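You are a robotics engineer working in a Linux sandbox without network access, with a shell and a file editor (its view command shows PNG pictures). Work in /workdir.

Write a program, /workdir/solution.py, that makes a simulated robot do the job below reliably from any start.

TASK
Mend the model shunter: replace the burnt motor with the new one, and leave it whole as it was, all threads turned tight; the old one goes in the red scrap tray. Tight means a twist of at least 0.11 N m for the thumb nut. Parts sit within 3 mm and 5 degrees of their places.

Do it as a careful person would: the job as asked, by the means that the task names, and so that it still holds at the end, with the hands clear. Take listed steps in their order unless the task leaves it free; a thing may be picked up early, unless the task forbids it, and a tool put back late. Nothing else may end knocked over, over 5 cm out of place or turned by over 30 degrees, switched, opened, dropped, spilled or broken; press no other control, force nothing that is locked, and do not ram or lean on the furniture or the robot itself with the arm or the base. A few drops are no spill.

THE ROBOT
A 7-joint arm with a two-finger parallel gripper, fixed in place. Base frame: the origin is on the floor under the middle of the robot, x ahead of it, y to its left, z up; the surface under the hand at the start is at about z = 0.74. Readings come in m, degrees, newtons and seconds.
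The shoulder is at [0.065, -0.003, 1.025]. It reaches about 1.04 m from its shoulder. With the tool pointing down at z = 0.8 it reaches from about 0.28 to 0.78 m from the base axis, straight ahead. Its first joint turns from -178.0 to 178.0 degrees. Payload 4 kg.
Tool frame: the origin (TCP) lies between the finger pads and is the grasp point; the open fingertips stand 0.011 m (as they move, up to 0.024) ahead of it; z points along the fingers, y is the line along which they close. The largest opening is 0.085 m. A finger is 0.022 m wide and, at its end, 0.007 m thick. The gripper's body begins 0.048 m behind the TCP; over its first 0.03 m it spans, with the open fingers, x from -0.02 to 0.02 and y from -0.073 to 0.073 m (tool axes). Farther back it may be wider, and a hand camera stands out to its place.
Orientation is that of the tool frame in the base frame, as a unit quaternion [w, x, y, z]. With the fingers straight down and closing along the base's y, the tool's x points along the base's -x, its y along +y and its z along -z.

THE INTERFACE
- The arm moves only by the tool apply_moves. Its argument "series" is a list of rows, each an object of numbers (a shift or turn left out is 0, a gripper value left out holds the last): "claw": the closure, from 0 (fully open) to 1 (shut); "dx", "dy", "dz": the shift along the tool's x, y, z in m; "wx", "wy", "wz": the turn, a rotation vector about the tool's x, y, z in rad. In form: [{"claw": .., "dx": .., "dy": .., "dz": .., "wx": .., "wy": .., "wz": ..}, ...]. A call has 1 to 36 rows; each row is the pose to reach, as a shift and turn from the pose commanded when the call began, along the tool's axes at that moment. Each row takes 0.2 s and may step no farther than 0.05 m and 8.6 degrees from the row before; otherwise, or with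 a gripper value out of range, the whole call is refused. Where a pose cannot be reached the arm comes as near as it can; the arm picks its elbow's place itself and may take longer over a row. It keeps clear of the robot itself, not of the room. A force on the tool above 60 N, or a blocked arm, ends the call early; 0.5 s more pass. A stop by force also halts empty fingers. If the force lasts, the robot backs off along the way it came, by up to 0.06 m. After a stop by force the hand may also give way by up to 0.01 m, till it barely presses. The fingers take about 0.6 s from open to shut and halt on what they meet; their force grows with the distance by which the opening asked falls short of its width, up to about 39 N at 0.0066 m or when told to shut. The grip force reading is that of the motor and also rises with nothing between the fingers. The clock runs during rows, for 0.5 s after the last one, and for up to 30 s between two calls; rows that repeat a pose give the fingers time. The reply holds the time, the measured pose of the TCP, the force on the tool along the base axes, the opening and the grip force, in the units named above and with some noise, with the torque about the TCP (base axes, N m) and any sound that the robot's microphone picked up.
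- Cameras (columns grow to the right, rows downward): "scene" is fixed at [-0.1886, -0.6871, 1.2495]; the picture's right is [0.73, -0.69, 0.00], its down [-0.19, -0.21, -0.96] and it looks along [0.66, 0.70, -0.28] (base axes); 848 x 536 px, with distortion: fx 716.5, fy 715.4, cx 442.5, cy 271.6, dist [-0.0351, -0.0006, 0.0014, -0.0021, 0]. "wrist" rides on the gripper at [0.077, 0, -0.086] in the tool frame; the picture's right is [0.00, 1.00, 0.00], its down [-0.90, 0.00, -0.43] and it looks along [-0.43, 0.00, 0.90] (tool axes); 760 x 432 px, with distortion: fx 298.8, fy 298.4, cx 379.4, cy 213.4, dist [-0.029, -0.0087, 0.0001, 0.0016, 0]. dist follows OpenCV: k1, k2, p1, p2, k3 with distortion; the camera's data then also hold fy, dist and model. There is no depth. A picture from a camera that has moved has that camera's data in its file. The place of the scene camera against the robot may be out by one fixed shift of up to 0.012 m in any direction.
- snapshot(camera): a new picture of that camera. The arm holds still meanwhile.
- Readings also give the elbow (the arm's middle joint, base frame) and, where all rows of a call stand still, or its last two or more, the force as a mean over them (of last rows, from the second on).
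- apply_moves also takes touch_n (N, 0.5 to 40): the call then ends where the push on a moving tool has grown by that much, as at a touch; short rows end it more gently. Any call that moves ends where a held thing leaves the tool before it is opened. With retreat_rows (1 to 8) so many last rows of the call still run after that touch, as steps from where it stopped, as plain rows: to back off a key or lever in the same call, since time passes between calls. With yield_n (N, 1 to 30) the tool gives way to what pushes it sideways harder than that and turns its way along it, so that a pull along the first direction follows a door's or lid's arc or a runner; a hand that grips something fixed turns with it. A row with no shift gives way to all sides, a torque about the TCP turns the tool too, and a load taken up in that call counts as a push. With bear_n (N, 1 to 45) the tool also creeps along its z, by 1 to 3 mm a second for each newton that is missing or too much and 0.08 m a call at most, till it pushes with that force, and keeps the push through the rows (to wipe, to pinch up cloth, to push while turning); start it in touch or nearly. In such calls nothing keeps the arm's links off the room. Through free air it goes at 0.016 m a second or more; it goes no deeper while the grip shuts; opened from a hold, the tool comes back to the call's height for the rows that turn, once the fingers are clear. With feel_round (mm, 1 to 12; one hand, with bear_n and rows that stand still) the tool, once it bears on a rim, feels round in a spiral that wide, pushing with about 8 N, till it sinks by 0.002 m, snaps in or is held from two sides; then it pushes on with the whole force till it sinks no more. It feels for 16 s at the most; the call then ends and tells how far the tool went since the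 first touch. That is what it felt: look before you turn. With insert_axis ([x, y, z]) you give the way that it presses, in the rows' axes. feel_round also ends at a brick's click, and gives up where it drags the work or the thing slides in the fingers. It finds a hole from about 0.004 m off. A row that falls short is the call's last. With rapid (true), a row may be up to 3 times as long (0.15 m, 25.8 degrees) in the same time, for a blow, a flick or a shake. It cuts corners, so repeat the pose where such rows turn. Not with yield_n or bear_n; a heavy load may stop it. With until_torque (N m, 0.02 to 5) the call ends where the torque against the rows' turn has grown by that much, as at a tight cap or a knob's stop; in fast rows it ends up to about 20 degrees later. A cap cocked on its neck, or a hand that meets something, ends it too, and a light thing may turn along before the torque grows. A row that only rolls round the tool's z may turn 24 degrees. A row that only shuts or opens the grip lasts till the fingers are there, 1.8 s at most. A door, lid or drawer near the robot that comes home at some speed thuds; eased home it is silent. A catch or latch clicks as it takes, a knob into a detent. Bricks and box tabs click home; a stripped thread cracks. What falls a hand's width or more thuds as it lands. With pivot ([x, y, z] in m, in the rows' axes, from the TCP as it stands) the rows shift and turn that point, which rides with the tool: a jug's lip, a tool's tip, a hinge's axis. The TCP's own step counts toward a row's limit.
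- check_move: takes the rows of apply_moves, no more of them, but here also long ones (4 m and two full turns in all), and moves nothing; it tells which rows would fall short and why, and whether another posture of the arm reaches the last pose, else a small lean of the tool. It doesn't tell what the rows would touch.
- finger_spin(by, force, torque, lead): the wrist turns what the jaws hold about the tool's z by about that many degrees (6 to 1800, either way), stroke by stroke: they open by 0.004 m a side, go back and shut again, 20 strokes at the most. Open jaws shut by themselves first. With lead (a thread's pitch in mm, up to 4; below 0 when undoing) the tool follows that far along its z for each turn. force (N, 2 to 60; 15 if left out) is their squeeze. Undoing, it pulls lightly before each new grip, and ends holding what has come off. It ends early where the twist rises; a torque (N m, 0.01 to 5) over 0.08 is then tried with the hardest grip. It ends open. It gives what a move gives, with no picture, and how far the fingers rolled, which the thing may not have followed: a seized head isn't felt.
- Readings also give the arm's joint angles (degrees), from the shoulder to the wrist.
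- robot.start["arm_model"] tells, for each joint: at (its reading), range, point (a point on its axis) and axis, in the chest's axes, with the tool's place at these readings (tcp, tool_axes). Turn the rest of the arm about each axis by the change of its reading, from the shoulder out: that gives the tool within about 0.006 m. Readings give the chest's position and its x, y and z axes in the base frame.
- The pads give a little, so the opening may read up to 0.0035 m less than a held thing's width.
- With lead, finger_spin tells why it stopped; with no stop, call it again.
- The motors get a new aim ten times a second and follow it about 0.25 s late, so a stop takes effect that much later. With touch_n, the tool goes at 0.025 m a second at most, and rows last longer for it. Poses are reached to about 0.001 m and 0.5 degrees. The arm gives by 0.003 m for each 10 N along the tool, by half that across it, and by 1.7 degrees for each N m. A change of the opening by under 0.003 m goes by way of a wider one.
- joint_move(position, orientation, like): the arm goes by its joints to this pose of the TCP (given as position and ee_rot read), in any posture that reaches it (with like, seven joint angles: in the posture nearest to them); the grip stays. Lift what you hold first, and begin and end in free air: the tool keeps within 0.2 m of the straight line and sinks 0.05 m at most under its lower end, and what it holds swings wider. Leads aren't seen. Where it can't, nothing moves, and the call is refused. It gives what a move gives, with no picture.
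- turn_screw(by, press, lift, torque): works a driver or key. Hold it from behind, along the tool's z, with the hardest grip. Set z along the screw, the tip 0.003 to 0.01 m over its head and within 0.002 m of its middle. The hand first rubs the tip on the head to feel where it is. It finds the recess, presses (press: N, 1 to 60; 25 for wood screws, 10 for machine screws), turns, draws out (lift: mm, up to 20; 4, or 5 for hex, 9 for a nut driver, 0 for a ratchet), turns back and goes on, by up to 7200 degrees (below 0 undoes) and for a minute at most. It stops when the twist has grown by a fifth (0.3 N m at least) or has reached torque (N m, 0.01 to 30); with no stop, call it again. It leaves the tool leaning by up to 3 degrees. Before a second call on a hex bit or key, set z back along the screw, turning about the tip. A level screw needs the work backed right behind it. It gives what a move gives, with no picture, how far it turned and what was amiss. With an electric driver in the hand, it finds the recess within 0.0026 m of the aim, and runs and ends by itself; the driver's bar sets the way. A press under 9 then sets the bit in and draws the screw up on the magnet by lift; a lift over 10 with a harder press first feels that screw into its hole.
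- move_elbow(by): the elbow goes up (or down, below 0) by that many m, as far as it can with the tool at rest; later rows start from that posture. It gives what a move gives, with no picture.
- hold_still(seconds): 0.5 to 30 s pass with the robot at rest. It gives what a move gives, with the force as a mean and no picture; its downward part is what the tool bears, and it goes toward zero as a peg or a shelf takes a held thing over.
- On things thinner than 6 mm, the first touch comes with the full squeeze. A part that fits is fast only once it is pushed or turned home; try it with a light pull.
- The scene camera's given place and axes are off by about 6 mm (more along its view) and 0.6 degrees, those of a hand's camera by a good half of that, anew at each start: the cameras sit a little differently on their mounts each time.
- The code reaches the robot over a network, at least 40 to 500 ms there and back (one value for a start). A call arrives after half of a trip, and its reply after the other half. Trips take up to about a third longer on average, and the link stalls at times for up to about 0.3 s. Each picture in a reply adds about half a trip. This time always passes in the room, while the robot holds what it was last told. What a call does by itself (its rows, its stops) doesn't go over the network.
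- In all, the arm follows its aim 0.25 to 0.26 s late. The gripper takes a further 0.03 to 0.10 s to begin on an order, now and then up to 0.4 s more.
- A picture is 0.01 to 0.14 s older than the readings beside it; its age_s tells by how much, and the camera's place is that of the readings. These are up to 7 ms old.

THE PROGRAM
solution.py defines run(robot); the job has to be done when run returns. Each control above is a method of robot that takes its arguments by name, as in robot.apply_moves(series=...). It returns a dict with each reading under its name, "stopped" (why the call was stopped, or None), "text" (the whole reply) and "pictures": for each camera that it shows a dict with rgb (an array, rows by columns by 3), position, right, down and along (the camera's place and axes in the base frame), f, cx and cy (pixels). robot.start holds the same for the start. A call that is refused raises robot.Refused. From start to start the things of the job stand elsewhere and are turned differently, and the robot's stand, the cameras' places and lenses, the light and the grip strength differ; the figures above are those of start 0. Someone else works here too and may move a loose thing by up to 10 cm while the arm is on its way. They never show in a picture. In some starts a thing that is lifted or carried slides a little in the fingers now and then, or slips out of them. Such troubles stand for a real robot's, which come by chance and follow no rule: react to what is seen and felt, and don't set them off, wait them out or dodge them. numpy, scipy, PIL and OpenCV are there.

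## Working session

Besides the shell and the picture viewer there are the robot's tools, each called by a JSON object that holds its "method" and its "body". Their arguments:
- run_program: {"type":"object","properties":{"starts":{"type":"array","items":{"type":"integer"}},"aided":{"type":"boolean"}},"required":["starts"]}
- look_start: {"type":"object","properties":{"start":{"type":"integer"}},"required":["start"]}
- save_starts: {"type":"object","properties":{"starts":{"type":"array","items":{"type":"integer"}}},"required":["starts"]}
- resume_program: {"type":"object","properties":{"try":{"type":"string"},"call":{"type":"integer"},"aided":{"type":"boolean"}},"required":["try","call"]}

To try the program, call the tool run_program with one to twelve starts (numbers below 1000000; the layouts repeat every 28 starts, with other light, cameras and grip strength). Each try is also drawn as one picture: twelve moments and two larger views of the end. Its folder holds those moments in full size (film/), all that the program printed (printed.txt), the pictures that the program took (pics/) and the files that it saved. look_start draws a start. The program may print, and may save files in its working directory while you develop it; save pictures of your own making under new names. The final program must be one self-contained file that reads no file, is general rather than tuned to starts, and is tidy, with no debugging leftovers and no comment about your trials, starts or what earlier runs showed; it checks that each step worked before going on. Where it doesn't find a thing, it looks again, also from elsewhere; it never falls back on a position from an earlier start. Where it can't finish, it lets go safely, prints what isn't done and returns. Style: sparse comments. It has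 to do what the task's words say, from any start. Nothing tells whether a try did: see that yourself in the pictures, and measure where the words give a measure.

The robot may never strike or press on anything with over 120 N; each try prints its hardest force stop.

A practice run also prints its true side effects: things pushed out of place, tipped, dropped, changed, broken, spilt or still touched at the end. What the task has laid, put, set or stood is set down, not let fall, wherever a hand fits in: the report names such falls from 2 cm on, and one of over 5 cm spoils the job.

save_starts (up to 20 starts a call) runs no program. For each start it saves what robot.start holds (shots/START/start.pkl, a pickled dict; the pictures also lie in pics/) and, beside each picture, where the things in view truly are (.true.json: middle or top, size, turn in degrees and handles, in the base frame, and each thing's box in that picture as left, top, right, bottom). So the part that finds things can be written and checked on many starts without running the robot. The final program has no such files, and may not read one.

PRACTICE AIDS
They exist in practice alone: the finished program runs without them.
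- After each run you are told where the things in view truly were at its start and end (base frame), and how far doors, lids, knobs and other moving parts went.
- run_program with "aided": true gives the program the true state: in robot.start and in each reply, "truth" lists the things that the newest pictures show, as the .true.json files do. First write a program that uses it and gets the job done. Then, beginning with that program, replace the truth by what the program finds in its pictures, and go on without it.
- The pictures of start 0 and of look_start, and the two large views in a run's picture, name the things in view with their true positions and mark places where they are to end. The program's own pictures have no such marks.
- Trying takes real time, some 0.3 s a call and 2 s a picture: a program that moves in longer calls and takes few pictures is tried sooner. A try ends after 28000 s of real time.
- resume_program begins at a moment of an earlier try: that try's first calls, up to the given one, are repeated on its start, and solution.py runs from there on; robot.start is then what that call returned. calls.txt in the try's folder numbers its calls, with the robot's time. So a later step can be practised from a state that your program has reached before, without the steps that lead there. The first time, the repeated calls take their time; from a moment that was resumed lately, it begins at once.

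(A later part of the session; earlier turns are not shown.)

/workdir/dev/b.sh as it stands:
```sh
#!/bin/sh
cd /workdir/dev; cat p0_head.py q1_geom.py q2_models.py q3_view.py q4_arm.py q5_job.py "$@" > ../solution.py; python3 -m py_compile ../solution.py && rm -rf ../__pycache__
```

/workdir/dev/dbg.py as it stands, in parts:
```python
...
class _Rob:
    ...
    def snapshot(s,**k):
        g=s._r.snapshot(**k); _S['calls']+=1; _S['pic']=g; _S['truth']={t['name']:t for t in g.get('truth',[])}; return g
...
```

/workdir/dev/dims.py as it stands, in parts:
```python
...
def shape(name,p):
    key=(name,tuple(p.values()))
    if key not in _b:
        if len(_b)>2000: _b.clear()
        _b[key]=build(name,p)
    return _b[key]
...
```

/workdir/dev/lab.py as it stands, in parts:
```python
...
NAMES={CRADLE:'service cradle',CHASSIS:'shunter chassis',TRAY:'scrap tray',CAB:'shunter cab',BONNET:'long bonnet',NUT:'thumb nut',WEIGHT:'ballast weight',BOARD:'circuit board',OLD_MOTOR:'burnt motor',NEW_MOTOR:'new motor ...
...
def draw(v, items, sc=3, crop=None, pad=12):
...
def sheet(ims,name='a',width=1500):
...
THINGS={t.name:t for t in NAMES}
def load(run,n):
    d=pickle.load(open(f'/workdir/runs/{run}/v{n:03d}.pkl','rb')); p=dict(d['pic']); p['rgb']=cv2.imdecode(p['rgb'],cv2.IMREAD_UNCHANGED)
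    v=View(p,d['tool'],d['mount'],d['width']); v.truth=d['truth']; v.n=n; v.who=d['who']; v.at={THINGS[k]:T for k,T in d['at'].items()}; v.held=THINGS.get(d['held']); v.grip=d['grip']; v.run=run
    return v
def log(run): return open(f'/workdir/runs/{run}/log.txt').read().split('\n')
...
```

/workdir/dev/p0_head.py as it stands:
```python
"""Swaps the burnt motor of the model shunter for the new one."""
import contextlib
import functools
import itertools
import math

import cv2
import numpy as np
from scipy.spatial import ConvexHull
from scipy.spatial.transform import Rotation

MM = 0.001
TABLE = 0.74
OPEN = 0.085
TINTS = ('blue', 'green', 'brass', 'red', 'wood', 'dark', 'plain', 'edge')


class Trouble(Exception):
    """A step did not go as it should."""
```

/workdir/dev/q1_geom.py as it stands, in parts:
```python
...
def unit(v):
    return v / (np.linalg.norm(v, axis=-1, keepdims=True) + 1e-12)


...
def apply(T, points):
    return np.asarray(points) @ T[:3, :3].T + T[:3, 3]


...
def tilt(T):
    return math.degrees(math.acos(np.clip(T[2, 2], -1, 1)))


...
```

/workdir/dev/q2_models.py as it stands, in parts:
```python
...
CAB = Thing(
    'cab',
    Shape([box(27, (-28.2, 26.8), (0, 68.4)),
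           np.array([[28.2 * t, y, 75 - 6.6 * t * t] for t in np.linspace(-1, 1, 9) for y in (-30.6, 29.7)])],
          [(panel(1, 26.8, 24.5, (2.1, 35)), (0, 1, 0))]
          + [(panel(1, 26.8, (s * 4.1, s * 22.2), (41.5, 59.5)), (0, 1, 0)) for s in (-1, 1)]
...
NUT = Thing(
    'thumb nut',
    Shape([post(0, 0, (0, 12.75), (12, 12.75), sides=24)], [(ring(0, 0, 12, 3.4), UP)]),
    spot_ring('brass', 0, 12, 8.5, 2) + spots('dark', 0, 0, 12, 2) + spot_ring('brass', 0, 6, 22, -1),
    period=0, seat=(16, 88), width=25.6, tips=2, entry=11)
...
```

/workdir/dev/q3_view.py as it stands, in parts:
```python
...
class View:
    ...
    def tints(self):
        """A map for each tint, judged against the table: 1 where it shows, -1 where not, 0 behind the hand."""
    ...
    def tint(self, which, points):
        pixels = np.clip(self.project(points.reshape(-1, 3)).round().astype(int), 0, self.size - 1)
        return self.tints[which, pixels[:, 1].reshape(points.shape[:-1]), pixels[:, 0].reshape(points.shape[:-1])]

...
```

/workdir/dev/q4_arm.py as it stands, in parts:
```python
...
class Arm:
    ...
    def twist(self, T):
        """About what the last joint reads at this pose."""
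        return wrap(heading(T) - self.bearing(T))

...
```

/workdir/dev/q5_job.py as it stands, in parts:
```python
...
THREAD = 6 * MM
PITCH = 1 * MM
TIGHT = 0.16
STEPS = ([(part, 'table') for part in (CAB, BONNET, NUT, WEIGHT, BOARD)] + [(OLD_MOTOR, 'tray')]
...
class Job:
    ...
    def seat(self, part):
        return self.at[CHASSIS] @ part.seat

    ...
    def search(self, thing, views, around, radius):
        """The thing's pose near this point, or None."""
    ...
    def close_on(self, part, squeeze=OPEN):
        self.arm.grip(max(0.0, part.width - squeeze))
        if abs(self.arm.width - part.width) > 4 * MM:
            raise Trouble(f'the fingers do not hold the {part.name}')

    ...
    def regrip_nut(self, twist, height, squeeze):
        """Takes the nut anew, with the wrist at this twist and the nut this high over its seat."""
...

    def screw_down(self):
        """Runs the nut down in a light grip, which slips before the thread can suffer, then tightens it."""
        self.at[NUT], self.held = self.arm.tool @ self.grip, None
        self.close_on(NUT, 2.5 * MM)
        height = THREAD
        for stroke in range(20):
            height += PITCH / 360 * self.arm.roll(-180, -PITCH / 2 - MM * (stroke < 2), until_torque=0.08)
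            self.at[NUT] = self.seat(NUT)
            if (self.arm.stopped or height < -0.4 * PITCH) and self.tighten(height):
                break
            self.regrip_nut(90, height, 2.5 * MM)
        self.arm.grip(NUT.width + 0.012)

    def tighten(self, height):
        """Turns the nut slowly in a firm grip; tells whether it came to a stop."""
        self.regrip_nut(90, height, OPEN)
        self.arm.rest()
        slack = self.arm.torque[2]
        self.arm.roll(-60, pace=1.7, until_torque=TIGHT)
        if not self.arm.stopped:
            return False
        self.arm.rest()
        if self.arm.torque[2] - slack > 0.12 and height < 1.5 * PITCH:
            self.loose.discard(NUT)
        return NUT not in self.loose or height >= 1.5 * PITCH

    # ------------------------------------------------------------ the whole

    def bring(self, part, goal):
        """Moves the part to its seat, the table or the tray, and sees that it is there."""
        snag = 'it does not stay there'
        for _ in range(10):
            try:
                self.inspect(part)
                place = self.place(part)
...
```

{"method": "run_program", "body": {"starts": [25], "aided": true}}

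```text
start 25: the program ran to its end; ended at 446 s after 431 calls; force stops 0; side effects: none; picture: runs/015_start25/film.png
truly, at the start (base frame, m): new motor middle [0.559, -0.111, 0.75], turned -6.0 degrees; long bonnet middle [0.655, 0.051, 0.824], turned -90.0 degrees; shunter cab middle [0.655, 0.141, 0.829], turned -90.0 degrees; red scrap tray top [0.743, 0.383, 0.744], turned -92.0 degrees; shunter chassis middle [0.655, 0.08, 0.798], turned -90.0 degrees; service cradle middle [0.655, 0.08, 0.762], turned -90.0 degrees; spares board middle [0.68, -0.209, 0.743], turned -108.0 degrees
truly, at the end (base frame, m): new motor middle [0.559, -0.111, 0.75], turned -6.0 degrees; circuit board middle [0.655, 0.054, 0.818], turned -90.0 degrees; ballast weight middle [0.655, 0.08, 0.823], turned -90.0 degrees; long bonnet middle [0.44, -0.07, 0.772], turned -91.0 degrees; thumb nut middle [0.655, 0.096, 0.834], turned -92.0 degrees; shunter cab middle [0.46, 0.096, 0.777], turned -90.0 degrees; burnt motor middle [0.655, 0.053, 0.802], turned -90.0 degrees; red scrap tray top [0.743, 0.383, 0.744], turned -92.0 degrees; shunter chassis middle [0.655, 0.08, 0.798], turned -90.0 degrees; service cradle middle [0.655, 0.08, 0.762], turned -90.0 degrees; shunter leaflet middle [0.892, 0.042, 0.873], turned -95.0 degrees; scrap tray middle [0.743, 0.383, 0.752], turned -92.0 degrees; spares board middle [0.68, -0.209, 0.743], turned -108.0 degrees
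sweep 1.5 90.0 0.01 -90.0 | 91.5 -0.01 -89.0 | 93.0 -0.00 -87.0 | 94.1 0.01 -86.0 | 96.0 -0.01 -84.0 | 97.5 -0.01 -83.0 | 98.8 -0.01 -81.0 | 100.6 0.00 -80.0 | 102.1 -0.02 -78.0 | 103.4 -0.02 -77.0 | 104.9 0.00 -75.0 | 106.4 -0.03 -74.0 | 108.0 -0.01 -72.0 open -72.0
sweep -2 108.0 0.01 -72.0 | 106.0 0.00 -74.0 | 104.2 0.01 -76.0 | 102.3 0.01 -78.0 | 100.0 -0.01 -80.0 | 97.9 0.02 -82.0 | 96.2 -0.01 -84.0 | 94.1 0.02 -86.0 | 91.9 0.02 -88.0 | 89.8 0.03 -90.0 | 88.2 0.04 -92.0 | 86.0 0.03 -94.0 | 84.1 0.02 -96.0 | 82.1 0.04 -98.0 | 80.2 0.07 -100.0 | 78.0 0.05 -102.0 | 76.1 0.07 -104.0 | 74.2 0.07 -106.0 | 72.2 0.06 -107.0 | 70.2 0.07 -107.0 | 68.4 0.05 -107.0 open -107.0
sweep 1.5 68.4 0.00 -107.0 | 69.4 -0.06 -106.0 | 70.9 -0.04 -104.0 | 72.4 -0.04 -103.0 | 74.0 -0.04 -101.0 | 75.6 -0.03 -100.0 | 77.0 -0.04 -98.0 | 78.6 -0.01 -97.0 | 79.7 -0.03 -96.0 open -95.0
until 99.8 0.03 -76.0 -> 63.5 [ 0.    0.01 -0.09] 63.8 -0.02 -103.0 None
sweep 1.5 63.8 0.01 -103.0 | 65.2 -0.03 -101.0 | 66.8 -0.03 -99.0 | 68.3 0.04 -98.0 | 69.8 -0.03 -96.0 | 71.3 -0.01 -95.0 | 73.0 -0.05 -93.0 | 74.2 -0.01 -92.0 | 75.6 0.01 -91.0 open -91.0
the twist at the wrist rose to the torque asked for ['fingers rolled: 1.0', 'strokes: 2'] 61.5 0.01 -104.0
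sweep 1.5 61.5 0.00 -104.0 | 62.9 -0.05 -103.0 | 64.4 -0.05 -101.0 | 65.9 -0.05 -100.0 | 67.3 -0.02 -98.0 | 68.8 -0.05 -97.0 | 70.5 -0.03 -95.0 | 71.9 -0.02 -94.0 | 73.4 -0.01 -92.0 open -92.0
The shunter is mended.
95 heard pop
time 445.6 real 641 looks 19
```

```bash
cd /workdir; grep -n -m2 'sweep' runs/015_start25/log.txt | cut -c1-150; cat > solution.py <<'EOF'
import numpy as np, math
from scipy.spatial.transform import Rotation
def run(robot):
    def hd(r):
        w,x,y,z=r['ee_rot']; R=Rotation.from_quat([x,y,z,w]).as_matrix(); return round(math.degrees(math.atan2(R[1,0],R[0,0])),1)
    def nut():
        t=[t for t in robot.snapshot(camera='wrist')['truth'] if t['name']=='thumb nut']; return t[0]['yaw'] if t else None
    def grip(w): return robot.apply_moves(series=[dict(claw=1-w/0.085)])
    def roll(d,n=1,**k): return robot.apply_moves(series=[dict(wz=-math.radians(d)*(i+1)/n) for i in range(n)],**k)
    print(nut(), grip(0)['gripper_force'])
    for pace,lims in ((0.8,(0.05,0.08,0.12,0.16,0.2,0.25,0.3)),(1.7,(0.12,0.2,0.25))):
      for lim in lims:
        grip(0); roll(nut() and -83-nut() or 0.1,3); grip(0.038); a=hd(grip(0)); n0=nut()
        r=roll(-36*pace,36,until_torque=lim); n1=nut(); grip(0.038)
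        print(pace,lim,'hand',round(hd(r)-a,1),'nut',n0,n1,nut(),'T',r['ft_torque'][2],(r['stopped'] or '')[:18],r.get('heard'))
    grip(0); roll(-83-nut(),3); grip(0.038); grip(0); r=roll(-50,30); print('slip',nut(),r['ft_torque'],r.get('heard')); r=roll(-24,2); print('slip',nut(),r['ft_torque'],r.get('heard')); grip(0.038)
EOF
```

```text
168: 161.5 #103 grip<sweep<run [655.3, 95.7, 854.0] h90.0 t0.3 F [-0.48, 0.03, 0.39] T [0.01, 0.03, 0.02] w26.0 g24.9 j3=2 j7=82 
169: 162.6 #104 rest<tq<sweep [655.3, 95.7, 854.0] h90.0 t0.3 F [-0.62, -0.13, 0.41] T [0.0, 0.04, 0.02] w26.0 g24.9 j3=2 j7=82 
```

{"method": "resume_program", "body": {"try": "015_start25", "call": 101, "aided": true}}

```text
start 25: the program ran to its end; ended at 300 s after 122 calls; force stops 0; side effects: none; picture: runs/016_start25/film.png
truly, at the start (base frame, m): new motor middle [0.559, -0.111, 0.75], turned -6.0 degrees; long bonnet middle [0.655, 0.051, 0.824], turned -90.0 degrees; shunter cab middle [0.655, 0.141, 0.829], turned -90.0 degrees; red scrap tray top [0.743, 0.383, 0.744], turned -92.0 degrees; shunter chassis middle [0.655, 0.08, 0.798], turned -90.0 degrees; service cradle middle [0.655, 0.08, 0.762], turned -90.0 degrees; spares board middle [0.68, -0.209, 0.743], turned -108.0 degrees
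truly, at the end (base frame, m): new motor middle [0.559, -0.111, 0.75], turned -6.0 degrees; circuit board middle [0.655, 0.055, 0.818], turned -90.0 degrees; ballast weight middle [0.655, 0.08, 0.823], turned -91.0 degrees; long bonnet middle [0.441, -0.071, 0.772], turned -91.0 degrees; thumb nut middle [0.655, 0.096, 0.834], turned -116.0 degrees; shunter cab middle [0.46, 0.095, 0.777], turned -90.0 degrees; burnt motor middle [0.655, 0.053, 0.802], turned -90.0 degrees; red scrap tray top [0.743, 0.383, 0.744], turned -92.0 degrees; shunter chassis middle [0.655, 0.08, 0.798], turned -90.0 degrees; service cradle middle [0.655, 0.08, 0.762], turned -90.0 degrees; shunter leaflet middle [0.892, 0.042, 0.873], turned -95.0 degrees; scrap tray middle [0.743, 0.383, 0.752], turned -92.0 degrees; spares board middle [0.68, -0.209, 0.743], turned -108.0 degrees
-90.0 24.4
0.8 0.05 hand -4.4 nut -83.0 -88.0 -88.0 T 0.04 stopped in row 6:  None
0.8 0.08 hand -11.1 nut -83.0 -94.0 -94.0 T -0.03 stopped in row 15: None
0.8 0.12 hand -15.9 nut -83.0 -99.0 -99.0 T -0.03 stopped in row 21: None
0.8 0.16 hand -21.1 nut -83.0 -104.0 -104.0 T -0.11 stopped in row 28: None
0.8 0.2 hand -24.7 nut -82.0 -107.0 -107.0 T 0.0 stopped in row 32: None
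0.8 0.25 hand -28.4 nut -83.0 -108.0 -108.0 T 0.15  None
0.8 0.3 hand -28.9 nut -82.0 -104.0 -104.0 T 0.03  None
1.7 0.12 hand -18.5 nut -83.0 -99.0 -99.0 T 0.01 stopped in row 12: None
1.7 0.2 hand -25.5 nut -83.0 -107.0 -107.0 T -0.06 stopped in row 16: None
1.7 0.25 hand -29.0 nut -83.0 -110.0 -110.0 T -0.11 stopped in row 18: None
slip -115.0 [0.01, 0.0, 0.12] None
slip -116.0 [0.13, 0.0, 0.12] None
```

```bash
cd /workdir/dev; python3 - <<'EOF'
s=open('q5_job.py').read()
old=s[s.index("    def screw_down(self)"):s.index("    # ------------------------------------------------------------ the whole")]
new='''    def screw_down(self):
        """Runs the nut down in a light grip, which slips before the thread can suffer, then tightens it."""
        self.at[NUT], self.held = self.seat(NUT), None
        self.close_on(NUT, 2.5 * MM)
        height = THREAD
        for stroke in range(18):
            height += PITCH / 360 * self.arm.roll(-180, -PITCH / 2 - MM * (stroke < 2), until_torque=0.08)
            if (self.arm.stopped or height < -0.4 * PITCH) and self.tighten(height):
                if height < 1.5 * PITCH:
                    self.loose.discard(NUT)
                break
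            self.regrip_nut(90, height, 2.5 * MM)
        self.arm.grip(NUT.width + 0.012)

    def tighten(self, height):
        """Turns the nut slowly in a firm grip; tells whether it has come to bear the full twist."""
        for _ in range(4):
            self.regrip_nut(90, height, OPEN)
            turned = self.arm.roll(-60, pace=1.7, until_torque=TIGHT)
            if not self.arm.stopped or turned > -8:
                break
        return bool(self.arm.stopped)

'''
s=s.replace(old,new).replace("TIGHT = 0.16","TIGHT = 0.18")
open('q5_job.py','w').write(s)
EOF
grep match ../runs/013_start2/log.txt | cut -c1-170 | head -5; cat > t11.py <<'EOF'
exec(open('lab.py').read())
v=load('013_start2',1); w=load('013_start12',5)
def tm(v,k): return cv2.cvtColor(((v.tints[TINTS.index(k)]+1)*127).astype(np.uint8),cv2.COLOR_GRAY2BGR)
def im(v): return v.rgb[:,:,::-1].astype(np.uint8)
print(w.who,list(w.truth))
sheet([x[::-1,::-1] for x in (im(v),tm(v,'wood'),im(w),tm(w,'red'))],width=1520)
EOF
python3 t11.py; grep -E 'HUNTED|LOOK [0-9] ' ../runs/013_start12/log.txt | head -12 | cut -c1-150
```

```text
  19.5 #9    match belief<refine<search [1, 2] cradle [656.3, 31.6, 740.0] h-179.6 t0.0 ERR [1.3, 1.6, 0.0] 0.4 truetilt 0 [0.37 0.49]
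  29.2 #15    match belief<refine<search [3, 4] cradle [656.4, 35.8, 740.0] h-179.8 t0.0 ERR [1.4, 5.8, 0.0] 0.2 truetilt 0 [0.44 0.5 ]
  29.2 #15    match belief<refine<search [3, 4] cradle [656.5, 35.8, 740.0] h-179.8 t0.0 ERR [1.5, 5.8, 0.0] 0.2 truetilt 0 [0.44 0.5 ]
 113.4 #58    match belief<refine<search [13, 14] cradle [654.4, 35.7, 740.0] h-179.7 t0.0 [0.41 0.43]
 113.4 #58    match belief<refine<search [13, 14] cradle [654.5, 35.6, 740.0] h-179.7 t0.0 [0.41 0.43]
calibrate<mend<run ['new motor', 'long bonnet', 'shunter cab', 'shunter chassis', 'service cradle', 'shunter leaflet', 'spares board', 'scrap tray']
  17.8 #6 LOOK 1 look_twice<hunt<calibrate
  22.3 #9 LOOK 2 look_twice<hunt<calibrate
  29.4 #12 LOOK 3 look_twice<hunt<calibrate
  33.7 #15 LOOK 4 look_twice<hunt<calibrate
  33.7 #15 HUNTED cradle [660.7, 29.1, 740.0] h-179.6 t0.0 ERR [5.7, -0.9, 0.0] 0.4 truetilt 0
  42.0 #18 LOOK 5 calibrate<mend<run
  46.5 #21 LOOK 6 calibrate<mend<run
  52.4 #24 LOOK 7 calibrate<mend<run
  68.4 #31 LOOK 8 calibrate<mend<run
  81.0 #37 LOOK 9 calibrate<mend<run
 123.3 #59 HUNTED scrap tray [667.6, 323.5, 740.0] h124.8 t0.0 ERR [21.6, -0.5, 0.0] 89.8 truetilt 0
 135.4 #65 HUNTED new motor [564.9, -30.6, 740.0] h28.1 t0.0 ERR [-0.4, 0.4, 0.0] 0.1 truetilt 0
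```

View /workdir/v/a.png

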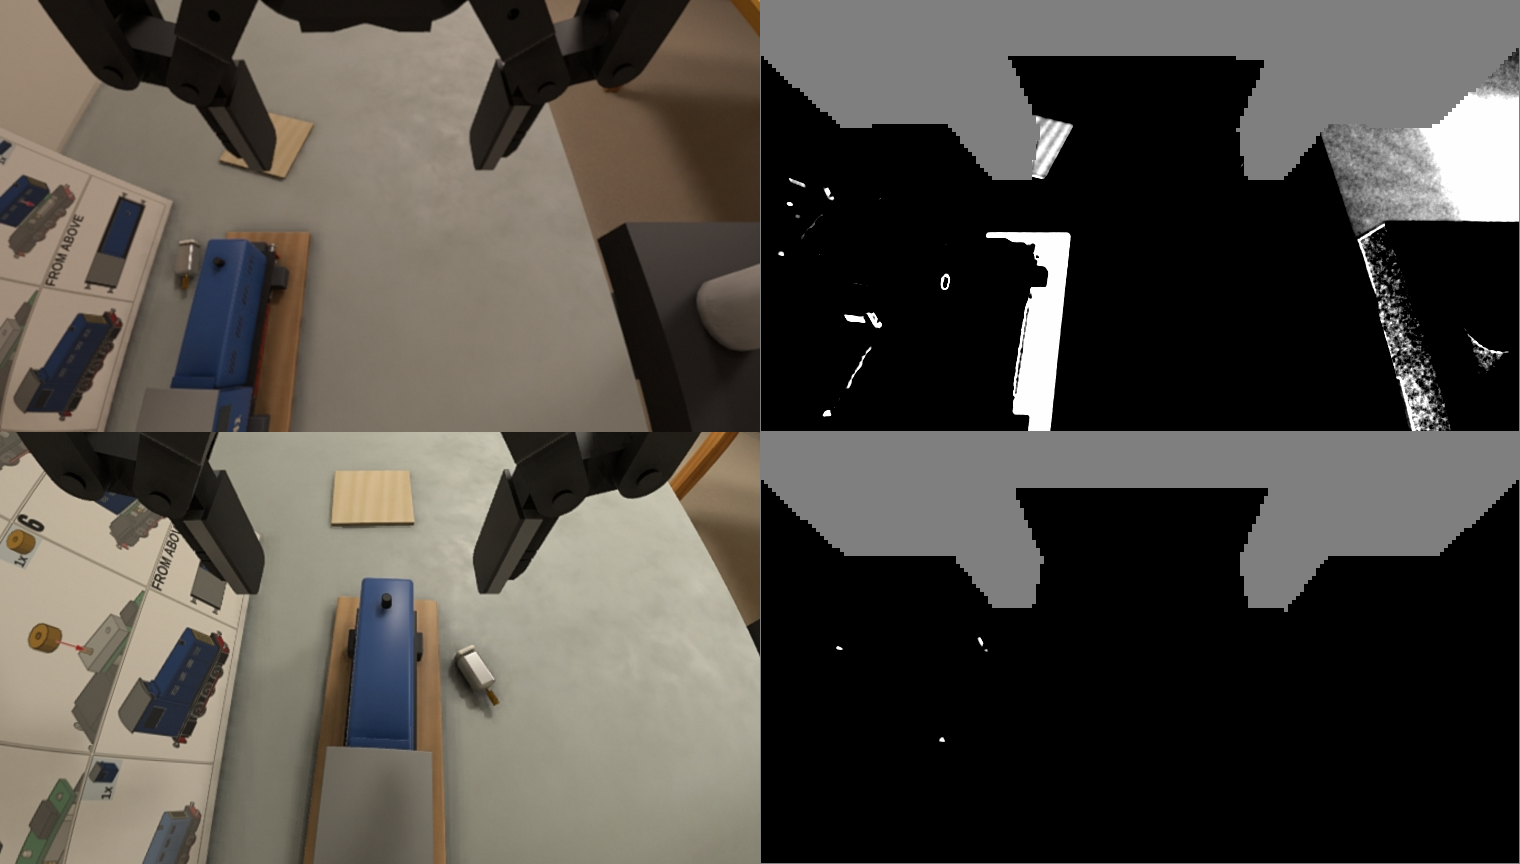

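```bash
cd /workdir/dev; grep -E 'match.*scrap tray' ../runs/013_start12/log.txt | cut -c1-160 | sed 's/match belief<//' | head -12; cat > t11.py <<'EOF'
exec(open('lab.py').read())
import re
n=[int(x) for l in log('013_start12') if 'match' in l and 'scrap tray' in l for x in re.search(r'\[([\d, ]+)\]',l)[1].split(',')]
def tm(v,k): return cv2.cvtColor(((v.tints[TINTS.index(k)]+1)*127).astype(np.uint8),cv2.COLOR_GRAY2BGR)
def im(v): return v.rgb[:,:,::-1].astype(np.uint8)
v=load('013_start12',n[0]); w=load('013_start12',n[1])
sheet([cv2.resize(x[::-1,::-1],None,fx=.6,fy=.6) for x in (im(v),tm(v,'red'),im(w))],width=1520)
EOF
python3 t11.py
```

```text
 123.3 #59    refine<search [13, 14] scrap tray [667.5, 323.6, 740.0] h124.9 t0.0 ERR [21.5, -0.4, 0.0] 89.9 truetilt 0 [0.49 0.45]
 123.3 #59    refine<search [13, 14] scrap tray [667.6, 323.5, 740.0] h124.8 t0.0 ERR [21.6, -0.5, 0.0] 89.8 truetilt 0 [0.49 0.45]
 123.3 #59    refine<search [13, 14] scrap tray [656.8, 339.1, 740.0] h124.9 t0.0 ERR [10.8, 15.1, 0.0] 89.9 truetilt 0 [0.44 0.33]
 600.2 #310    refine<scrap [50] scrap tray [664.5, 319.0, 740.0] h125.5 t0.0 ERR [18.5, -5.0, 0.0] -89.5 truetilt 0 [0.23 0.17]
 611.5 #316    refine<search [51, 52] scrap tray [667.7, 323.0, 740.0] h124.7 t0.0 ERR [21.7, -1.0, 0.0] 89.7 truetilt 0 [0.49 0.45]
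 611.5 #316    refine<search [51, 52] scrap tray [667.7, 323.0, 740.0] h124.7 t0.0 ERR [21.7, -1.0, 0.0] 89.7 truetilt 0 [0.49 0.45]
 620.4 #319    refine<scrap [53] scrap tray [664.4, 319.1, 740.0] h125.4 t0.0 ERR [18.4, -4.9, 0.0] -89.6 truetilt 0 [0.22 0.26]
 631.5 #325    refine<search [54, 55] scrap tray [667.6, 323.0, 740.0] h124.9 t0.0 ERR [21.6, -1.0, 0.0] 89.9 truetilt 0 [0.49 0.45]
 631.5 #325    refine<search [54, 55] scrap tray [656.9, 338.6, 740.0] h124.8 t0.0 ERR [10.9, 14.6, 0.0] 89.8 truetilt 0 [0.42 0.36]
 631.5 #325    refine<search [54, 55] scrap tray [667.6, 323.1, 740.0] h125.0 t0.0 ERR [21.6, -0.9, 0.0] -90.0 truetilt 0 [0.48 0.45]
 640.4 #328    refine<scrap [56] scrap tray [664.3, 319.2, 740.0] h125.4 t0.0 ERR [18.3, -4.8, 0.0] -89.6 truetilt 0 [0.23 0.26]
 651.6 #334    refine<search [57, 58] scrap tray [667.8, 323.2, 740.0] h124.8 t0.0 ERR [21.8, -0.8, 0.0] 89.8 truetilt 0 [0.5  0.45]
```

View /workdir/v/a.png

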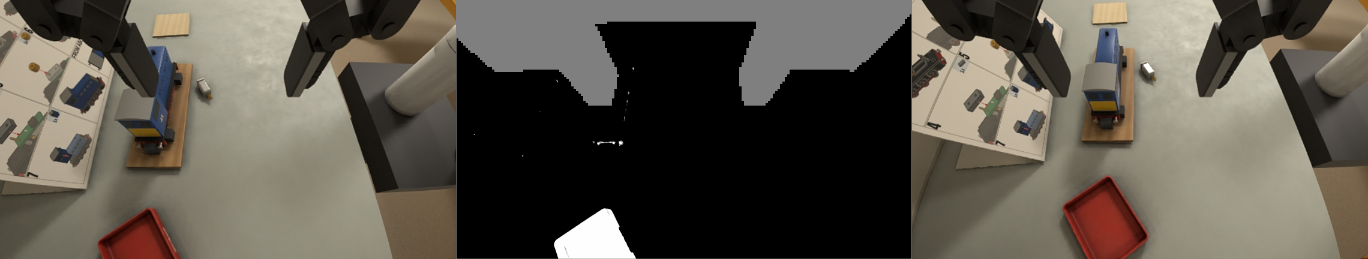

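```bash
cd /workdir/runs; M() { grep -E 'match|SEEN|HOLD|\*\*' | sed 's/match belief<//; s/| chassis.*//; s/truetilt /tt/' | cut -c1-${1:-165}; }; echo 15; awk '$1>=160 && $1<=215' 013_start15/log.txt | M | head -14; echo 26;  awk '$1>=140 && $1<=175' 013_start26/log.txt | M | head; echo 19; grep -E '\*\*' 013_start19/log.txt | cut -c1-140 | head -8
```

```text
15
 165.1 #92 ** heard pop
 171.9 #96    check_hold<park [24] cab [460.5, 288.5, 864.3] h0.0 t0.4 ERR [-0.5, 0.1, -0.7] 0.0 tt0 [0.39 0.3 ]
 171.9 #96 ** TROUBLE in check_hold the cab slid in the fingers
 188.4 #109    refine<inspect [25, 26] cab [460.3, 290.6, 740.0] h0.2 t0.0 ERR [0.3, -0.8, 0.0] 0.2 tt0 [0.49 0.32]
 188.4 #109    refine<inspect [25, 26] cab [460.3, 290.6, 740.0] h0.2 t0.0 ERR [0.3, -0.8, 0.0] 0.2 tt0 [0.49 0.32]
 188.4 #109    refine<inspect [25, 26] cab [460.3, 290.6, 740.0] h0.2 t0.0 ERR [0.3, -0.8, 0.0] 0.2 tt0 [0.49 0.32]
 188.4 #109    refine<search [25, 26] cab [460.3, 290.6, 740.0] h0.2 t0.0 ERR [0.3, -0.8, 0.0] 0.2 tt0 [0.49 0.32]
 199.6 #115    refine<search [27, 28] cab [459.7, 290.1, 740.0] h0.1 t0.0 ERR [-0.3, -1.3, 0.0] 0.1 tt0 [0.53 0.55]
 199.6 #115    refine<search [27, 28] cab [459.7, 290.1, 740.0] h0.1 t0.0 ERR [-0.3, -1.3, 0.0] 0.1 tt0 [0.53 0.55]
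 199.6 #115    refine<search [27, 28] cab [459.7, 289.2, 740.0] h-179.9 t0.0 ERR [-0.3, -2.2, 0.0] -179.9 tt0 [0.53 0.47]
 199.6 #115 ** HUNTED cab [459.7, 290.1, 740.0] h0.1 t0.0 ERR [-0.3, -1.3, 0.0] 0.1 tt0
26
 142.1 #87 ** heard pop
 148.9 #91 ** TROUBLE in check_hold the cab slid in the fingers
 164.8 #104    refine<inspect [23, 24] cab [510.2, 249.6, 740.0] h-0.3 t0.0 ERR [0.1, 0.2, 0.0] 0.7 tt0 [0.61 0.67]
 164.8 #104    refine<inspect [23, 24] cab [510.2, 249.6, 740.0] h-0.3 t0.0 ERR [0.1, 0.2, 0.0] 0.7 tt0 [0.61 0.67]
 164.8 #104    refine<inspect [23, 24] cab [510.2, 249.6, 740.0] h-0.3 t0.0 ERR [0.1, 0.2, 0.0] 0.7 tt0 [0.61 0.67]
 164.8 #104 SEEN table cab [510.2, 249.6, 740.0] h-0.3 t0.0 ERR [0.1, 0.2, 0.0] 0.7 tt0 
 174.1 #110    refine<follow_shunter [25, 26] cradle [705.1, -19.6, 740.0] h0.0 t0.0 ERR [0.1, 0.4, 0.0] 0.0 tt0 [0.62 0.32]
 174.1 #110    refine<inspect [25, 26] bonnet [705.0, -48.6, 791.9] h0.4 t0.0 ERR [-0.0, 0.6, -0.1] 0.4 tt0 [0.83 0.94]
 174.1 #110    refine<inspect [25, 26] bonnet [705.0, -48.6, 791.9] h0.4 t0.0 ERR [-0.0, 0.6, -0.1] 0.4 tt0 [0.83 0.94]
 174.1 #110    refine<inspect [25, 26] bonnet [705.0, -48.6, 791.9] h0.4 t0.0 ERR [-0.0, 0.6, -0.1] 0.4 tt0 [0.83 0.94]
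19
 154.9 #87 ** heard pop
 429.7 #249 ** TROUBLE in park the arm was stopped: stopped in row 12: the held thing left the tool; the commanded pose is now the measured 
 550.0 #314 ** TROUBLE in hunt the ballast weight is not to be found
 690.1 #384 ** TROUBLE in hunt the ballast weight is not to be found
 833.0 #454 ** TROUBLE in hunt the ballast weight is not to be found
 966.8 #521 ** TROUBLE in hunt the ballast weight is not to be found
1111.5 #591 ** TROUBLE in hunt the ballast weight is not to be found
1256.2 #661 ** TROUBLE in hunt the ballast weight is not to be found
```

```bash
cd /workdir/dev; cat > t11.py <<'EOF'
exec(open('lab.py').read())
def tm(v,k): return cv2.cvtColor(((v.tints[TINTS.index(k)]+1)*127).astype(np.uint8),cv2.COLOR_GRAY2BGR)
ims=[]
for run,n in (('013_start15',24),('013_start15',25),('013_start15',26),('013_start26',22)):
    v=load(run,n); T=v.at[CAB]; im=draw(v,[(CAB.shape,T)],2 if n in(25,26) else 1.2,pad=8); ims.append(im)
    pts=apply(T,CAB.spots); vis=unit(v.eye-apply(T,CAB.shape.middle))@(CAB.facing@T[:3,:3].T).T>0.15
    val=v.tint(CAB.tints,pts); print(n,[(TINTS[t][0],round(float(x),1)) for t,x,k in zip(CAB.tints,val,vis) if k])
sheet(ims)
EOF
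python3 t11.py
```

```text
24 [('p', 0.0), ('p', -1.0), ('p', 0.0), ('p', -0.0), ('p', 0.0), ('p', -0.0), ('e', 0.0), ('e', 0.0), ('e', 0.0), ('e', 0.0), ('e', 0.0), ('e', 0.0), ('e', 0.0), ('e', 1.0), ('e', 0.0), ('e', 0.4), ('b', 1.0), ('b', 1.0), ('b', 1.0), ('b', 1.0), ('b', 1.0), ('b', 1.0)]
25 [('p', 1.0), ('p', 1.0), ('p', 1.0), ('p', 1.0), ('p', 1.0), ('p', 1.0), ('e', -1.0), ('e', -1.0), ('e', -1.0), ('e', 1.0), ('e', 1.0), ('e', 0.8), ('e', -0.9), ('e', 1.0), ('e', 0.9), ('e', 1.0), ('b', 1.0), ('b', 1.0), ('b', 1.0), ('b', 1.0), ('b', 1.0), ('b', 1.0)]
26 [('p', 1.0), ('p', 1.0), ('p', 1.0), ('p', 1.0), ('p', 1.0), ('p', 1.0), ('e', -1.0), ('e', -0.6), ('e', -0.1), ('e', 1.0), ('e', 1.0), ('e', -0.0), ('e', -0.4), ('e', 1.0), ('e', 0.1), ('e', 1.0), ('b', -0.4), ('b', -1.0), ('b', 0.6), ('b', -1.0), ('b', 1.0), ('b', -0.3), ('b', -1.0), ('b', -1.0), ('b', -1.0), ('b', -1.0), ('b', -1.0), ('b', -1.0)]
22 [('p', 0.0), ('p', 1.0), ('p', 0.0), ('p', -0.0), ('p', 0.0), ('p', 0.0), ('e', 0.0), ('e', -0.0), ('e', 0.0), ('e', 0.0), ('e', 0.0), ('e', 0.0), ('e', -0.0), ('e', -1.0), ('e', -0.0), ('e', -1.0), ('b', 1.0), ('b', 1.0), ('b', 1.0), ('b', 1.0), ('b', 1.0), ('b', 1.0)]
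```

View /workdir/v/a.png

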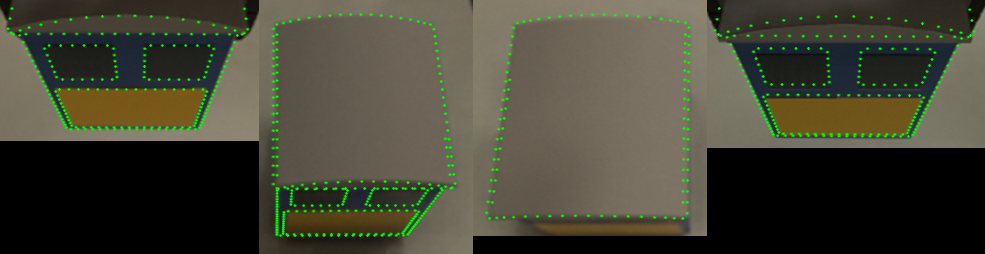

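```bash
cd /workdir/runs; M() { grep -E 'SEEN|HOLD|\*\*|>> (take|park|install|scrap)|held thing' | sed 's/match belief<//; s/| chassis.*//; s/truetilt /tt/; s/ F \[.*T \[[^]]*\]//; s/stopped in row.*//' | cut -c1-${1:-135}; }; echo 26;  awk '$1>=395' 013_start26/log.txt | M | grep -v '>>' | head -40; echo 3;  awk '$1>=700 && $1<1010' 013_start3/log.txt | M | grep -v '>>' | head -30
```

```text
26
 402.0 #243 ** TROUBLE in check_hold the ballast weight slid in the fingers
 417.2 #256 SEEN table ballast weight [570.2, -148.9, 740.0] h0.5 t0.0 ERR [0.2, 0.1, 0.0] 0.5 tt0 
 424.9 #262 SEEN seat circuit board [703.8, -45.4, 812.0] h0.3 t0.0 ERR [-0.2, 0.4, -0.0] 0.3 tt0 
 442.4 #271 go<travel<park [504.6, -99.2, 875.0] h90.3 t0.2 w0.0 g16.7 j3=-8 j7=99 
 442.4 #271 ** heard thud
 442.4 #271 ** TROUBLE in park the arm was stopped: 
 461.6 #287 SEEN astray circuit board [615.5, -71.7, 745.9] h10.5 t0.0 ERR [-0.5, 0.1, 6.9] 0.5 tt179 
 478.7 #299 HOLD [-0.73 -0.1  25.05] [0.   0.16 0.1 ] circuit board [499.7, -100.9, 851.3] h0.4 t0.1 ERR [-0.3, -0.1, 7.3] 0.4 tt178
 499.4 #317 SEEN astray circuit board [500.0, -99.4, 747.0] h-0.2 t0.0 ERR [-0.0, -0.6, 8.0] -0.2 tt179 
 517.0 #331 HOLD [ 0.53 -0.11 24.25] [-0.   -0.16  0.44] circuit board [499.7, -98.7, 851.6] h-0.0 t0.0 ERR [-0.3, 1.1, 8.6] -0.0 tt179
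 537.4 #349 SEEN astray circuit board [500.2, -101.2, 747.0] h0.4 t0.0 ERR [0.2, -0.4, 8.0] 0.4 tt179 
 552.4 #360 HOLD [ 1.12 -0.1  24.13] [ 0.   -0.08 -0.23] circuit board [500.4, -99.5, 851.4] h0.6 t0.1 ERR [-0.6, 1.3, 8.4] -0.4 tt179
 573.2 #378 SEEN astray circuit board [500.8, -101.4, 746.2] h-0.0 t0.0 ERR [-0.2, -0.6, 7.2] -0.0 tt179 
 589.4 #390 HOLD [ 0.88 -0.09 24.91] [-0.   -0.08  0.18] circuit board [500.1, -98.6, 850.4] h0.1 t0.1 ERR [0.1, 0.2, 7.4] 0.1 tt179
 610.8 #409 SEEN astray circuit board [500.6, -100.9, 746.8] h-0.1 t0.0 ERR [-0.4, -0.1, 7.8] -0.1 tt179 
 626.3 #420 HOLD [ 0.93 -0.17 23.75] [0.   0.   0.12] circuit board [500.7, -98.7, 853.5] h0.2 t0.2 ERR [-0.3, 1.1, 9.5] 0.2 tt179
 646.7 #438 SEEN astray circuit board [499.9, -101.1, 746.5] h0.3 t0.0 ERR [-0.1, -0.3, 7.5] 0.3 tt179 
 663.5 #451 HOLD [ 0.25 -0.1  24.19] [0.   0.   0.27] circuit board [500.5, -98.3, 853.2] h-0.1 t0.0 ERR [-0.5, 0.5, 8.2] -0.1 tt179
 684.0 #469 SEEN astray circuit board [499.3, -101.8, 746.5] h-0.1 t0.0 ERR [0.3, 0.0, 7.5] -0.1 tt179 
 698.6 #478 go<travel<park [499.6, -103.0, 878.7] h89.8 t0.1 w0.0 g17.4 j3=-13 j7=96 
 698.6 #478 ** TROUBLE in park the arm was stopped: 
 718.2 #494 SEEN astray circuit board [537.6, -92.3, 746.7] h-2.6 t0.0 ERR [-0.4, 0.5, 7.7] 0.4 tt179 
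 737.0 #508 HOLD [ 1.35 -0.12 24.41] [-0.   -0.   -0.06] circuit board [499.4, -99.8, 852.2] h0.5 t0.1 ERR [-0.6, 1.0, 8.2] 0.5 tt179
 757.6 #526 SEEN astray circuit board [500.4, -99.9, 746.8] h-0.0 t0.0 ERR [-0.6, -0.1, 7.8] -0.0 tt179 
 773.3 #537 HOLD [ 1.1  -0.12 24.78] [ 0.    0.   -0.03] circuit board [500.0, -99.0, 852.6] h0.0 t0.0 ERR [-0.0, 0.8, 8.6] 0.0 tt179
 780.9 #542 ** TROUBLE in bring the circuit board did not get to the table (the arm was stopped: 
3
 720.8 #375 SEEN table new motor [569.3, 88.9, 740.0] h0.3 t0.0 ERR [0.3, 0.0, 0.0] 0.3 tt0 
 742.5 #388 HOLD [-0.13  0.14 32.8 ] [-0.    0.08 -0.03] new motor [704.7, 43.5, 850.9] h0.7 t0.2 ERR [-0.5, -0.4, -0.1] -0.3 tt0
 784.8 #408 ** TROUBLE in install the new motor does not go in
 789.8 #411 HOLD [ 0.51  0.21 32.8 ] [-0.    0.08 -0.22] new motor [571.0, 90.9, 844.6] h0.4 t0.2 ERR [-0.0, 1.0, 2.6] 0.4 tt1
 809.2 #424 SEEN table new motor [570.1, 89.1, 740.0] h0.1 t0.0 ERR [0.1, 0.2, 0.0] 0.1 tt0 
 829.9 #436 HOLD [ 0.31  0.19 33.4 ] [-0.   -0.16  0.12] new motor [704.8, 45.2, 848.7] h-0.0 t0.2 ERR [-0.2, 0.3, -0.3] -0.0 tt0
 849.4 #448 SEEN seat new motor [705.1, 43.1, 792.0] h0.5 t0.0 ERR [-0.1, 0.2, -0.0] -0.5 tt0 
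 859.4 #454 SEEN table circuit board [498.9, -29.8, 740.0] h0.4 t0.0 ERR [-0.1, 0.0, 0.0] 0.4 tt0 
 881.6 #466 go<travel<install [692.6, 50.0, 878.1] h90.5 t0.4 w0.0 g20.9 j3=-4 j7=85 
 881.6 #466 ** TROUBLE in install the arm was stopped: 
 905.5 #482 SEEN astray circuit board [635.1, 46.9, 749.8] h0.7 t0.0 ERR [1.1, 0.7, 15.8] -1.3 tt165 
 918.6 #490 ** TROUBLE in take the fingers do not hold the circuit board
 942.3 #506 SEEN astray circuit board [604.4, 45.2, 745.3] h11.0 t0.0 ERR [0.4, -0.0, 6.3] 0.0 tt179 
 963.0 #517 ** heard thud
 964.4 #519 ** TROUBLE in check_hold the circuit board slipped out
 964.4 #519 ** TROUBLE in park the circuit board slipped out
 988.9 #535 SEEN table circuit board [444.0, -10.5, 740.0] h-23.0 t0.0 ERR [-0.1, 0.3, 0.0] 0.0 tt0 
```

```bash
cd /workdir/runs; for r in 012_* 013_*; do python3 - $r <<'EOF'
import sys,re
r=sys.argv[1]; o=[]; 
for l in open(r+'/log.txt'):
    m=re.search(r'>> take (.*)',l)
    if m: o.append({'cab':'C','bonnet':'B','thumb nut':'n','ballast weight':'w','circuit board':'p','burnt motor':'o','new motor':'m'}[m[1].strip()])
    if '**' in l and 'TROUBLE' in l and ('left the tool' in l or 'slipped out' in l) and 'in bring' not in l and not o[-1].endswith('!'): o[-1]+='!'
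print(r,''.join(o))
EOF
done
```

```text
012_start0 CBnwwwwwwwwww
012_start13 CBnwwwwwpommmmmmmmmm
012_start15 CBnwpommmm!mmmpwn
012_start25 CBnwpommmmmmmmmm
012_start3 CBnwwpommmmmmmmmm
012_start7 CBnwwwpommmmmmmpwwwwwwwwww
013_start0 CBnwpommpwnn
013_start12 CBnwpoompwnnnnnnnnnn
013_start15 CBnwpompwnnnnnn
013_start19 CBnw!
013_start2 
013_start26 CBnwp!ppppppp!pp
013_start3 CBnwpommmp!pp!pwnnnnnnnnnn
013_start6 CBnwpommpwnnnnnnnn
```

```bash
cd /workdir/dev; cat > t6.py <<'EOF'
exec(open('lab.py').read())
import re
for run in sorted(glob.glob('/workdir/runs/'+sys.argv[1]+'_*')):
    run=os.path.basename(run)
    for l in log(run):
        m=re.search(r'LOOK (\d+) (check_hold|scrap)',l)
        if m:
            d=pickle.load(open(f'/workdir/runs/{run}/v{int(m[1]):03d}.pkl','rb'))
            if not d['held']: continue
            th=THINGS[d['held']]; t=d['truth'].get(NAMES[th]); T=d['tool']@d['grip']
            if t is None or t['tilt']>150: continue
            c=apply(T,th.shape.middle); e=(np.array(t['centre'])-c)/MM
            if np.abs(e).max()>1.6 or abs(t['tilt']-tilt(T))>1.6: print(run,m[1],th.name,e,t['tilt'],round(tilt(T),1),'hand tilt',round(180-tilt(d['tool']),1))
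EOF
python3 t6.py 013 | head -30; cd ../runs; L() { sed 's/stopped in row \([0-9]*\): \(.\{22\}\).*/STOP\1 \2/; s/ j3=.*j7=[-0-9]*//; s/ T \[[^]]*\]//' | cut -c1-${1:-170}; }; awk '$1>=742 && $1<=785' 013_start3/log.txt | grep -v '>>' | L | head -14
```

```text
013_start0 62 new motor [0.06 0.63 0.8 ] 7 0.3 hand tilt 0.3
013_start15 78 new motor [ 0.04  0.14 -0.59] 5 0.2 hand tilt 5.4
013_start26 22 cab [ 0.46  0.17 -2.69] 0 0.4 hand tilt 0.4
013_start26 40 ballast weight [ 0.36  0.35 -3.4 ] 1 0.2 hand tilt 0.3
013_start3 62 new motor [ 0.39 -0.28  2.3 ] 5 0.4 hand tilt 0.3
013_start3 67 new motor [ 0.09 -0.33 -2.6 ] 1 0.2 hand tilt 0.3
013_start3 133 thumb nut [-0.23 -3.57 -2.1 ] 42 0.3 hand tilt 0.1
013_start6 24 cab [ 0.37  0.78 -2.41] 0 0.1 hand tilt 0.1
013_start6 64 new motor [-0.2  -0.14  2.08] 3 0.1 hand tilt 1.1
013_start6 110 thumb nut [-0.23  0.04  1.7 ] 0 0.1 hand tilt 0.1
 742.5 #387 rest<look<check_hold [704.7, 43.7, 883.7] h90.6 t0.3 F [-0.06, 0.17, -0.87] w20.1 g26.0 
 742.5 #388 LOOK 66 check_hold<install<bring
 742.5 #388    match belief<check_hold<install [66] new motor [704.7, 44.7, 851.9] h0.7 t2.1 ERR [-0.4, 0.8, 0.9] -0.3 truetilt 0 [0.67 0.78]
 742.5 #388 HOLD [-0.13  0.14 32.8 ] [-0.    0.08 -0.03] new motor [704.7, 43.5, 850.9] h0.7 t0.2 ERR [-0.5, -0.4, -0.1] -0.3 truetilt 0
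 742.5 #388    match belief<refine<follow_shunter [66] cradle [704.6, 79.7, 740.0] h0.2 t0.0 ERR [-0.4, -0.3, 0.0] 0.2 truetilt 0 [0.41 0.57]
 747.1 #389 feel<insert<install [704.5, 44.0, 831.9] h90.6 t0.5 F [-0.6, -0.1, -1.4] w20.1 g26.0 
 749.2 #390 feel<insert<install [705.3, 44.9, 827.1] h90.6 t0.5 F [-0.1, -0.9, 0.6] w20.1 g26.0 STOP6 the force on the tool 
 752.1 #391 press<insert<install [705.6, 44.9, 827.0] h90.5 t0.1 F [-1.2, -0.49, 3.87] w20.1 g26.1 
 753.7 #392 feel<insert<install [705.1, 45.0, 829.0] h90.6 t0.2 F [-0.8, 0.3, -0.4] w20.1 g26.0 
 754.8 #393 feel<insert<install [704.6, 45.7, 832.5] h90.2 t0.2 F [1.1, 0.3, -1.3] w20.1 g25.7 
 757.2 #394 feel<insert<install [704.9, 43.7, 827.1] h90.2 t0.0 F [-0.1, -0.6, 1.4] w20.1 g25.8 STOP8 the force on the tool 
 760.1 #395 press<insert<install [705.4, 43.8, 827.0] h90.2 t0.3 F [-0.96, -0.34, 3.4] w20.1 g26.0 
 761.7 #396 feel<insert<install [705.1, 44.5, 830.4] h90.2 t0.3 F [-0.6, 1.0, 0.0] w20.1 g25.9 
 762.9 #397 feel<insert<install [705.8, 42.1, 831.3] h90.6 t0.2 F [0.6, 2.0, 0.8] w20.1 g25.9 
```

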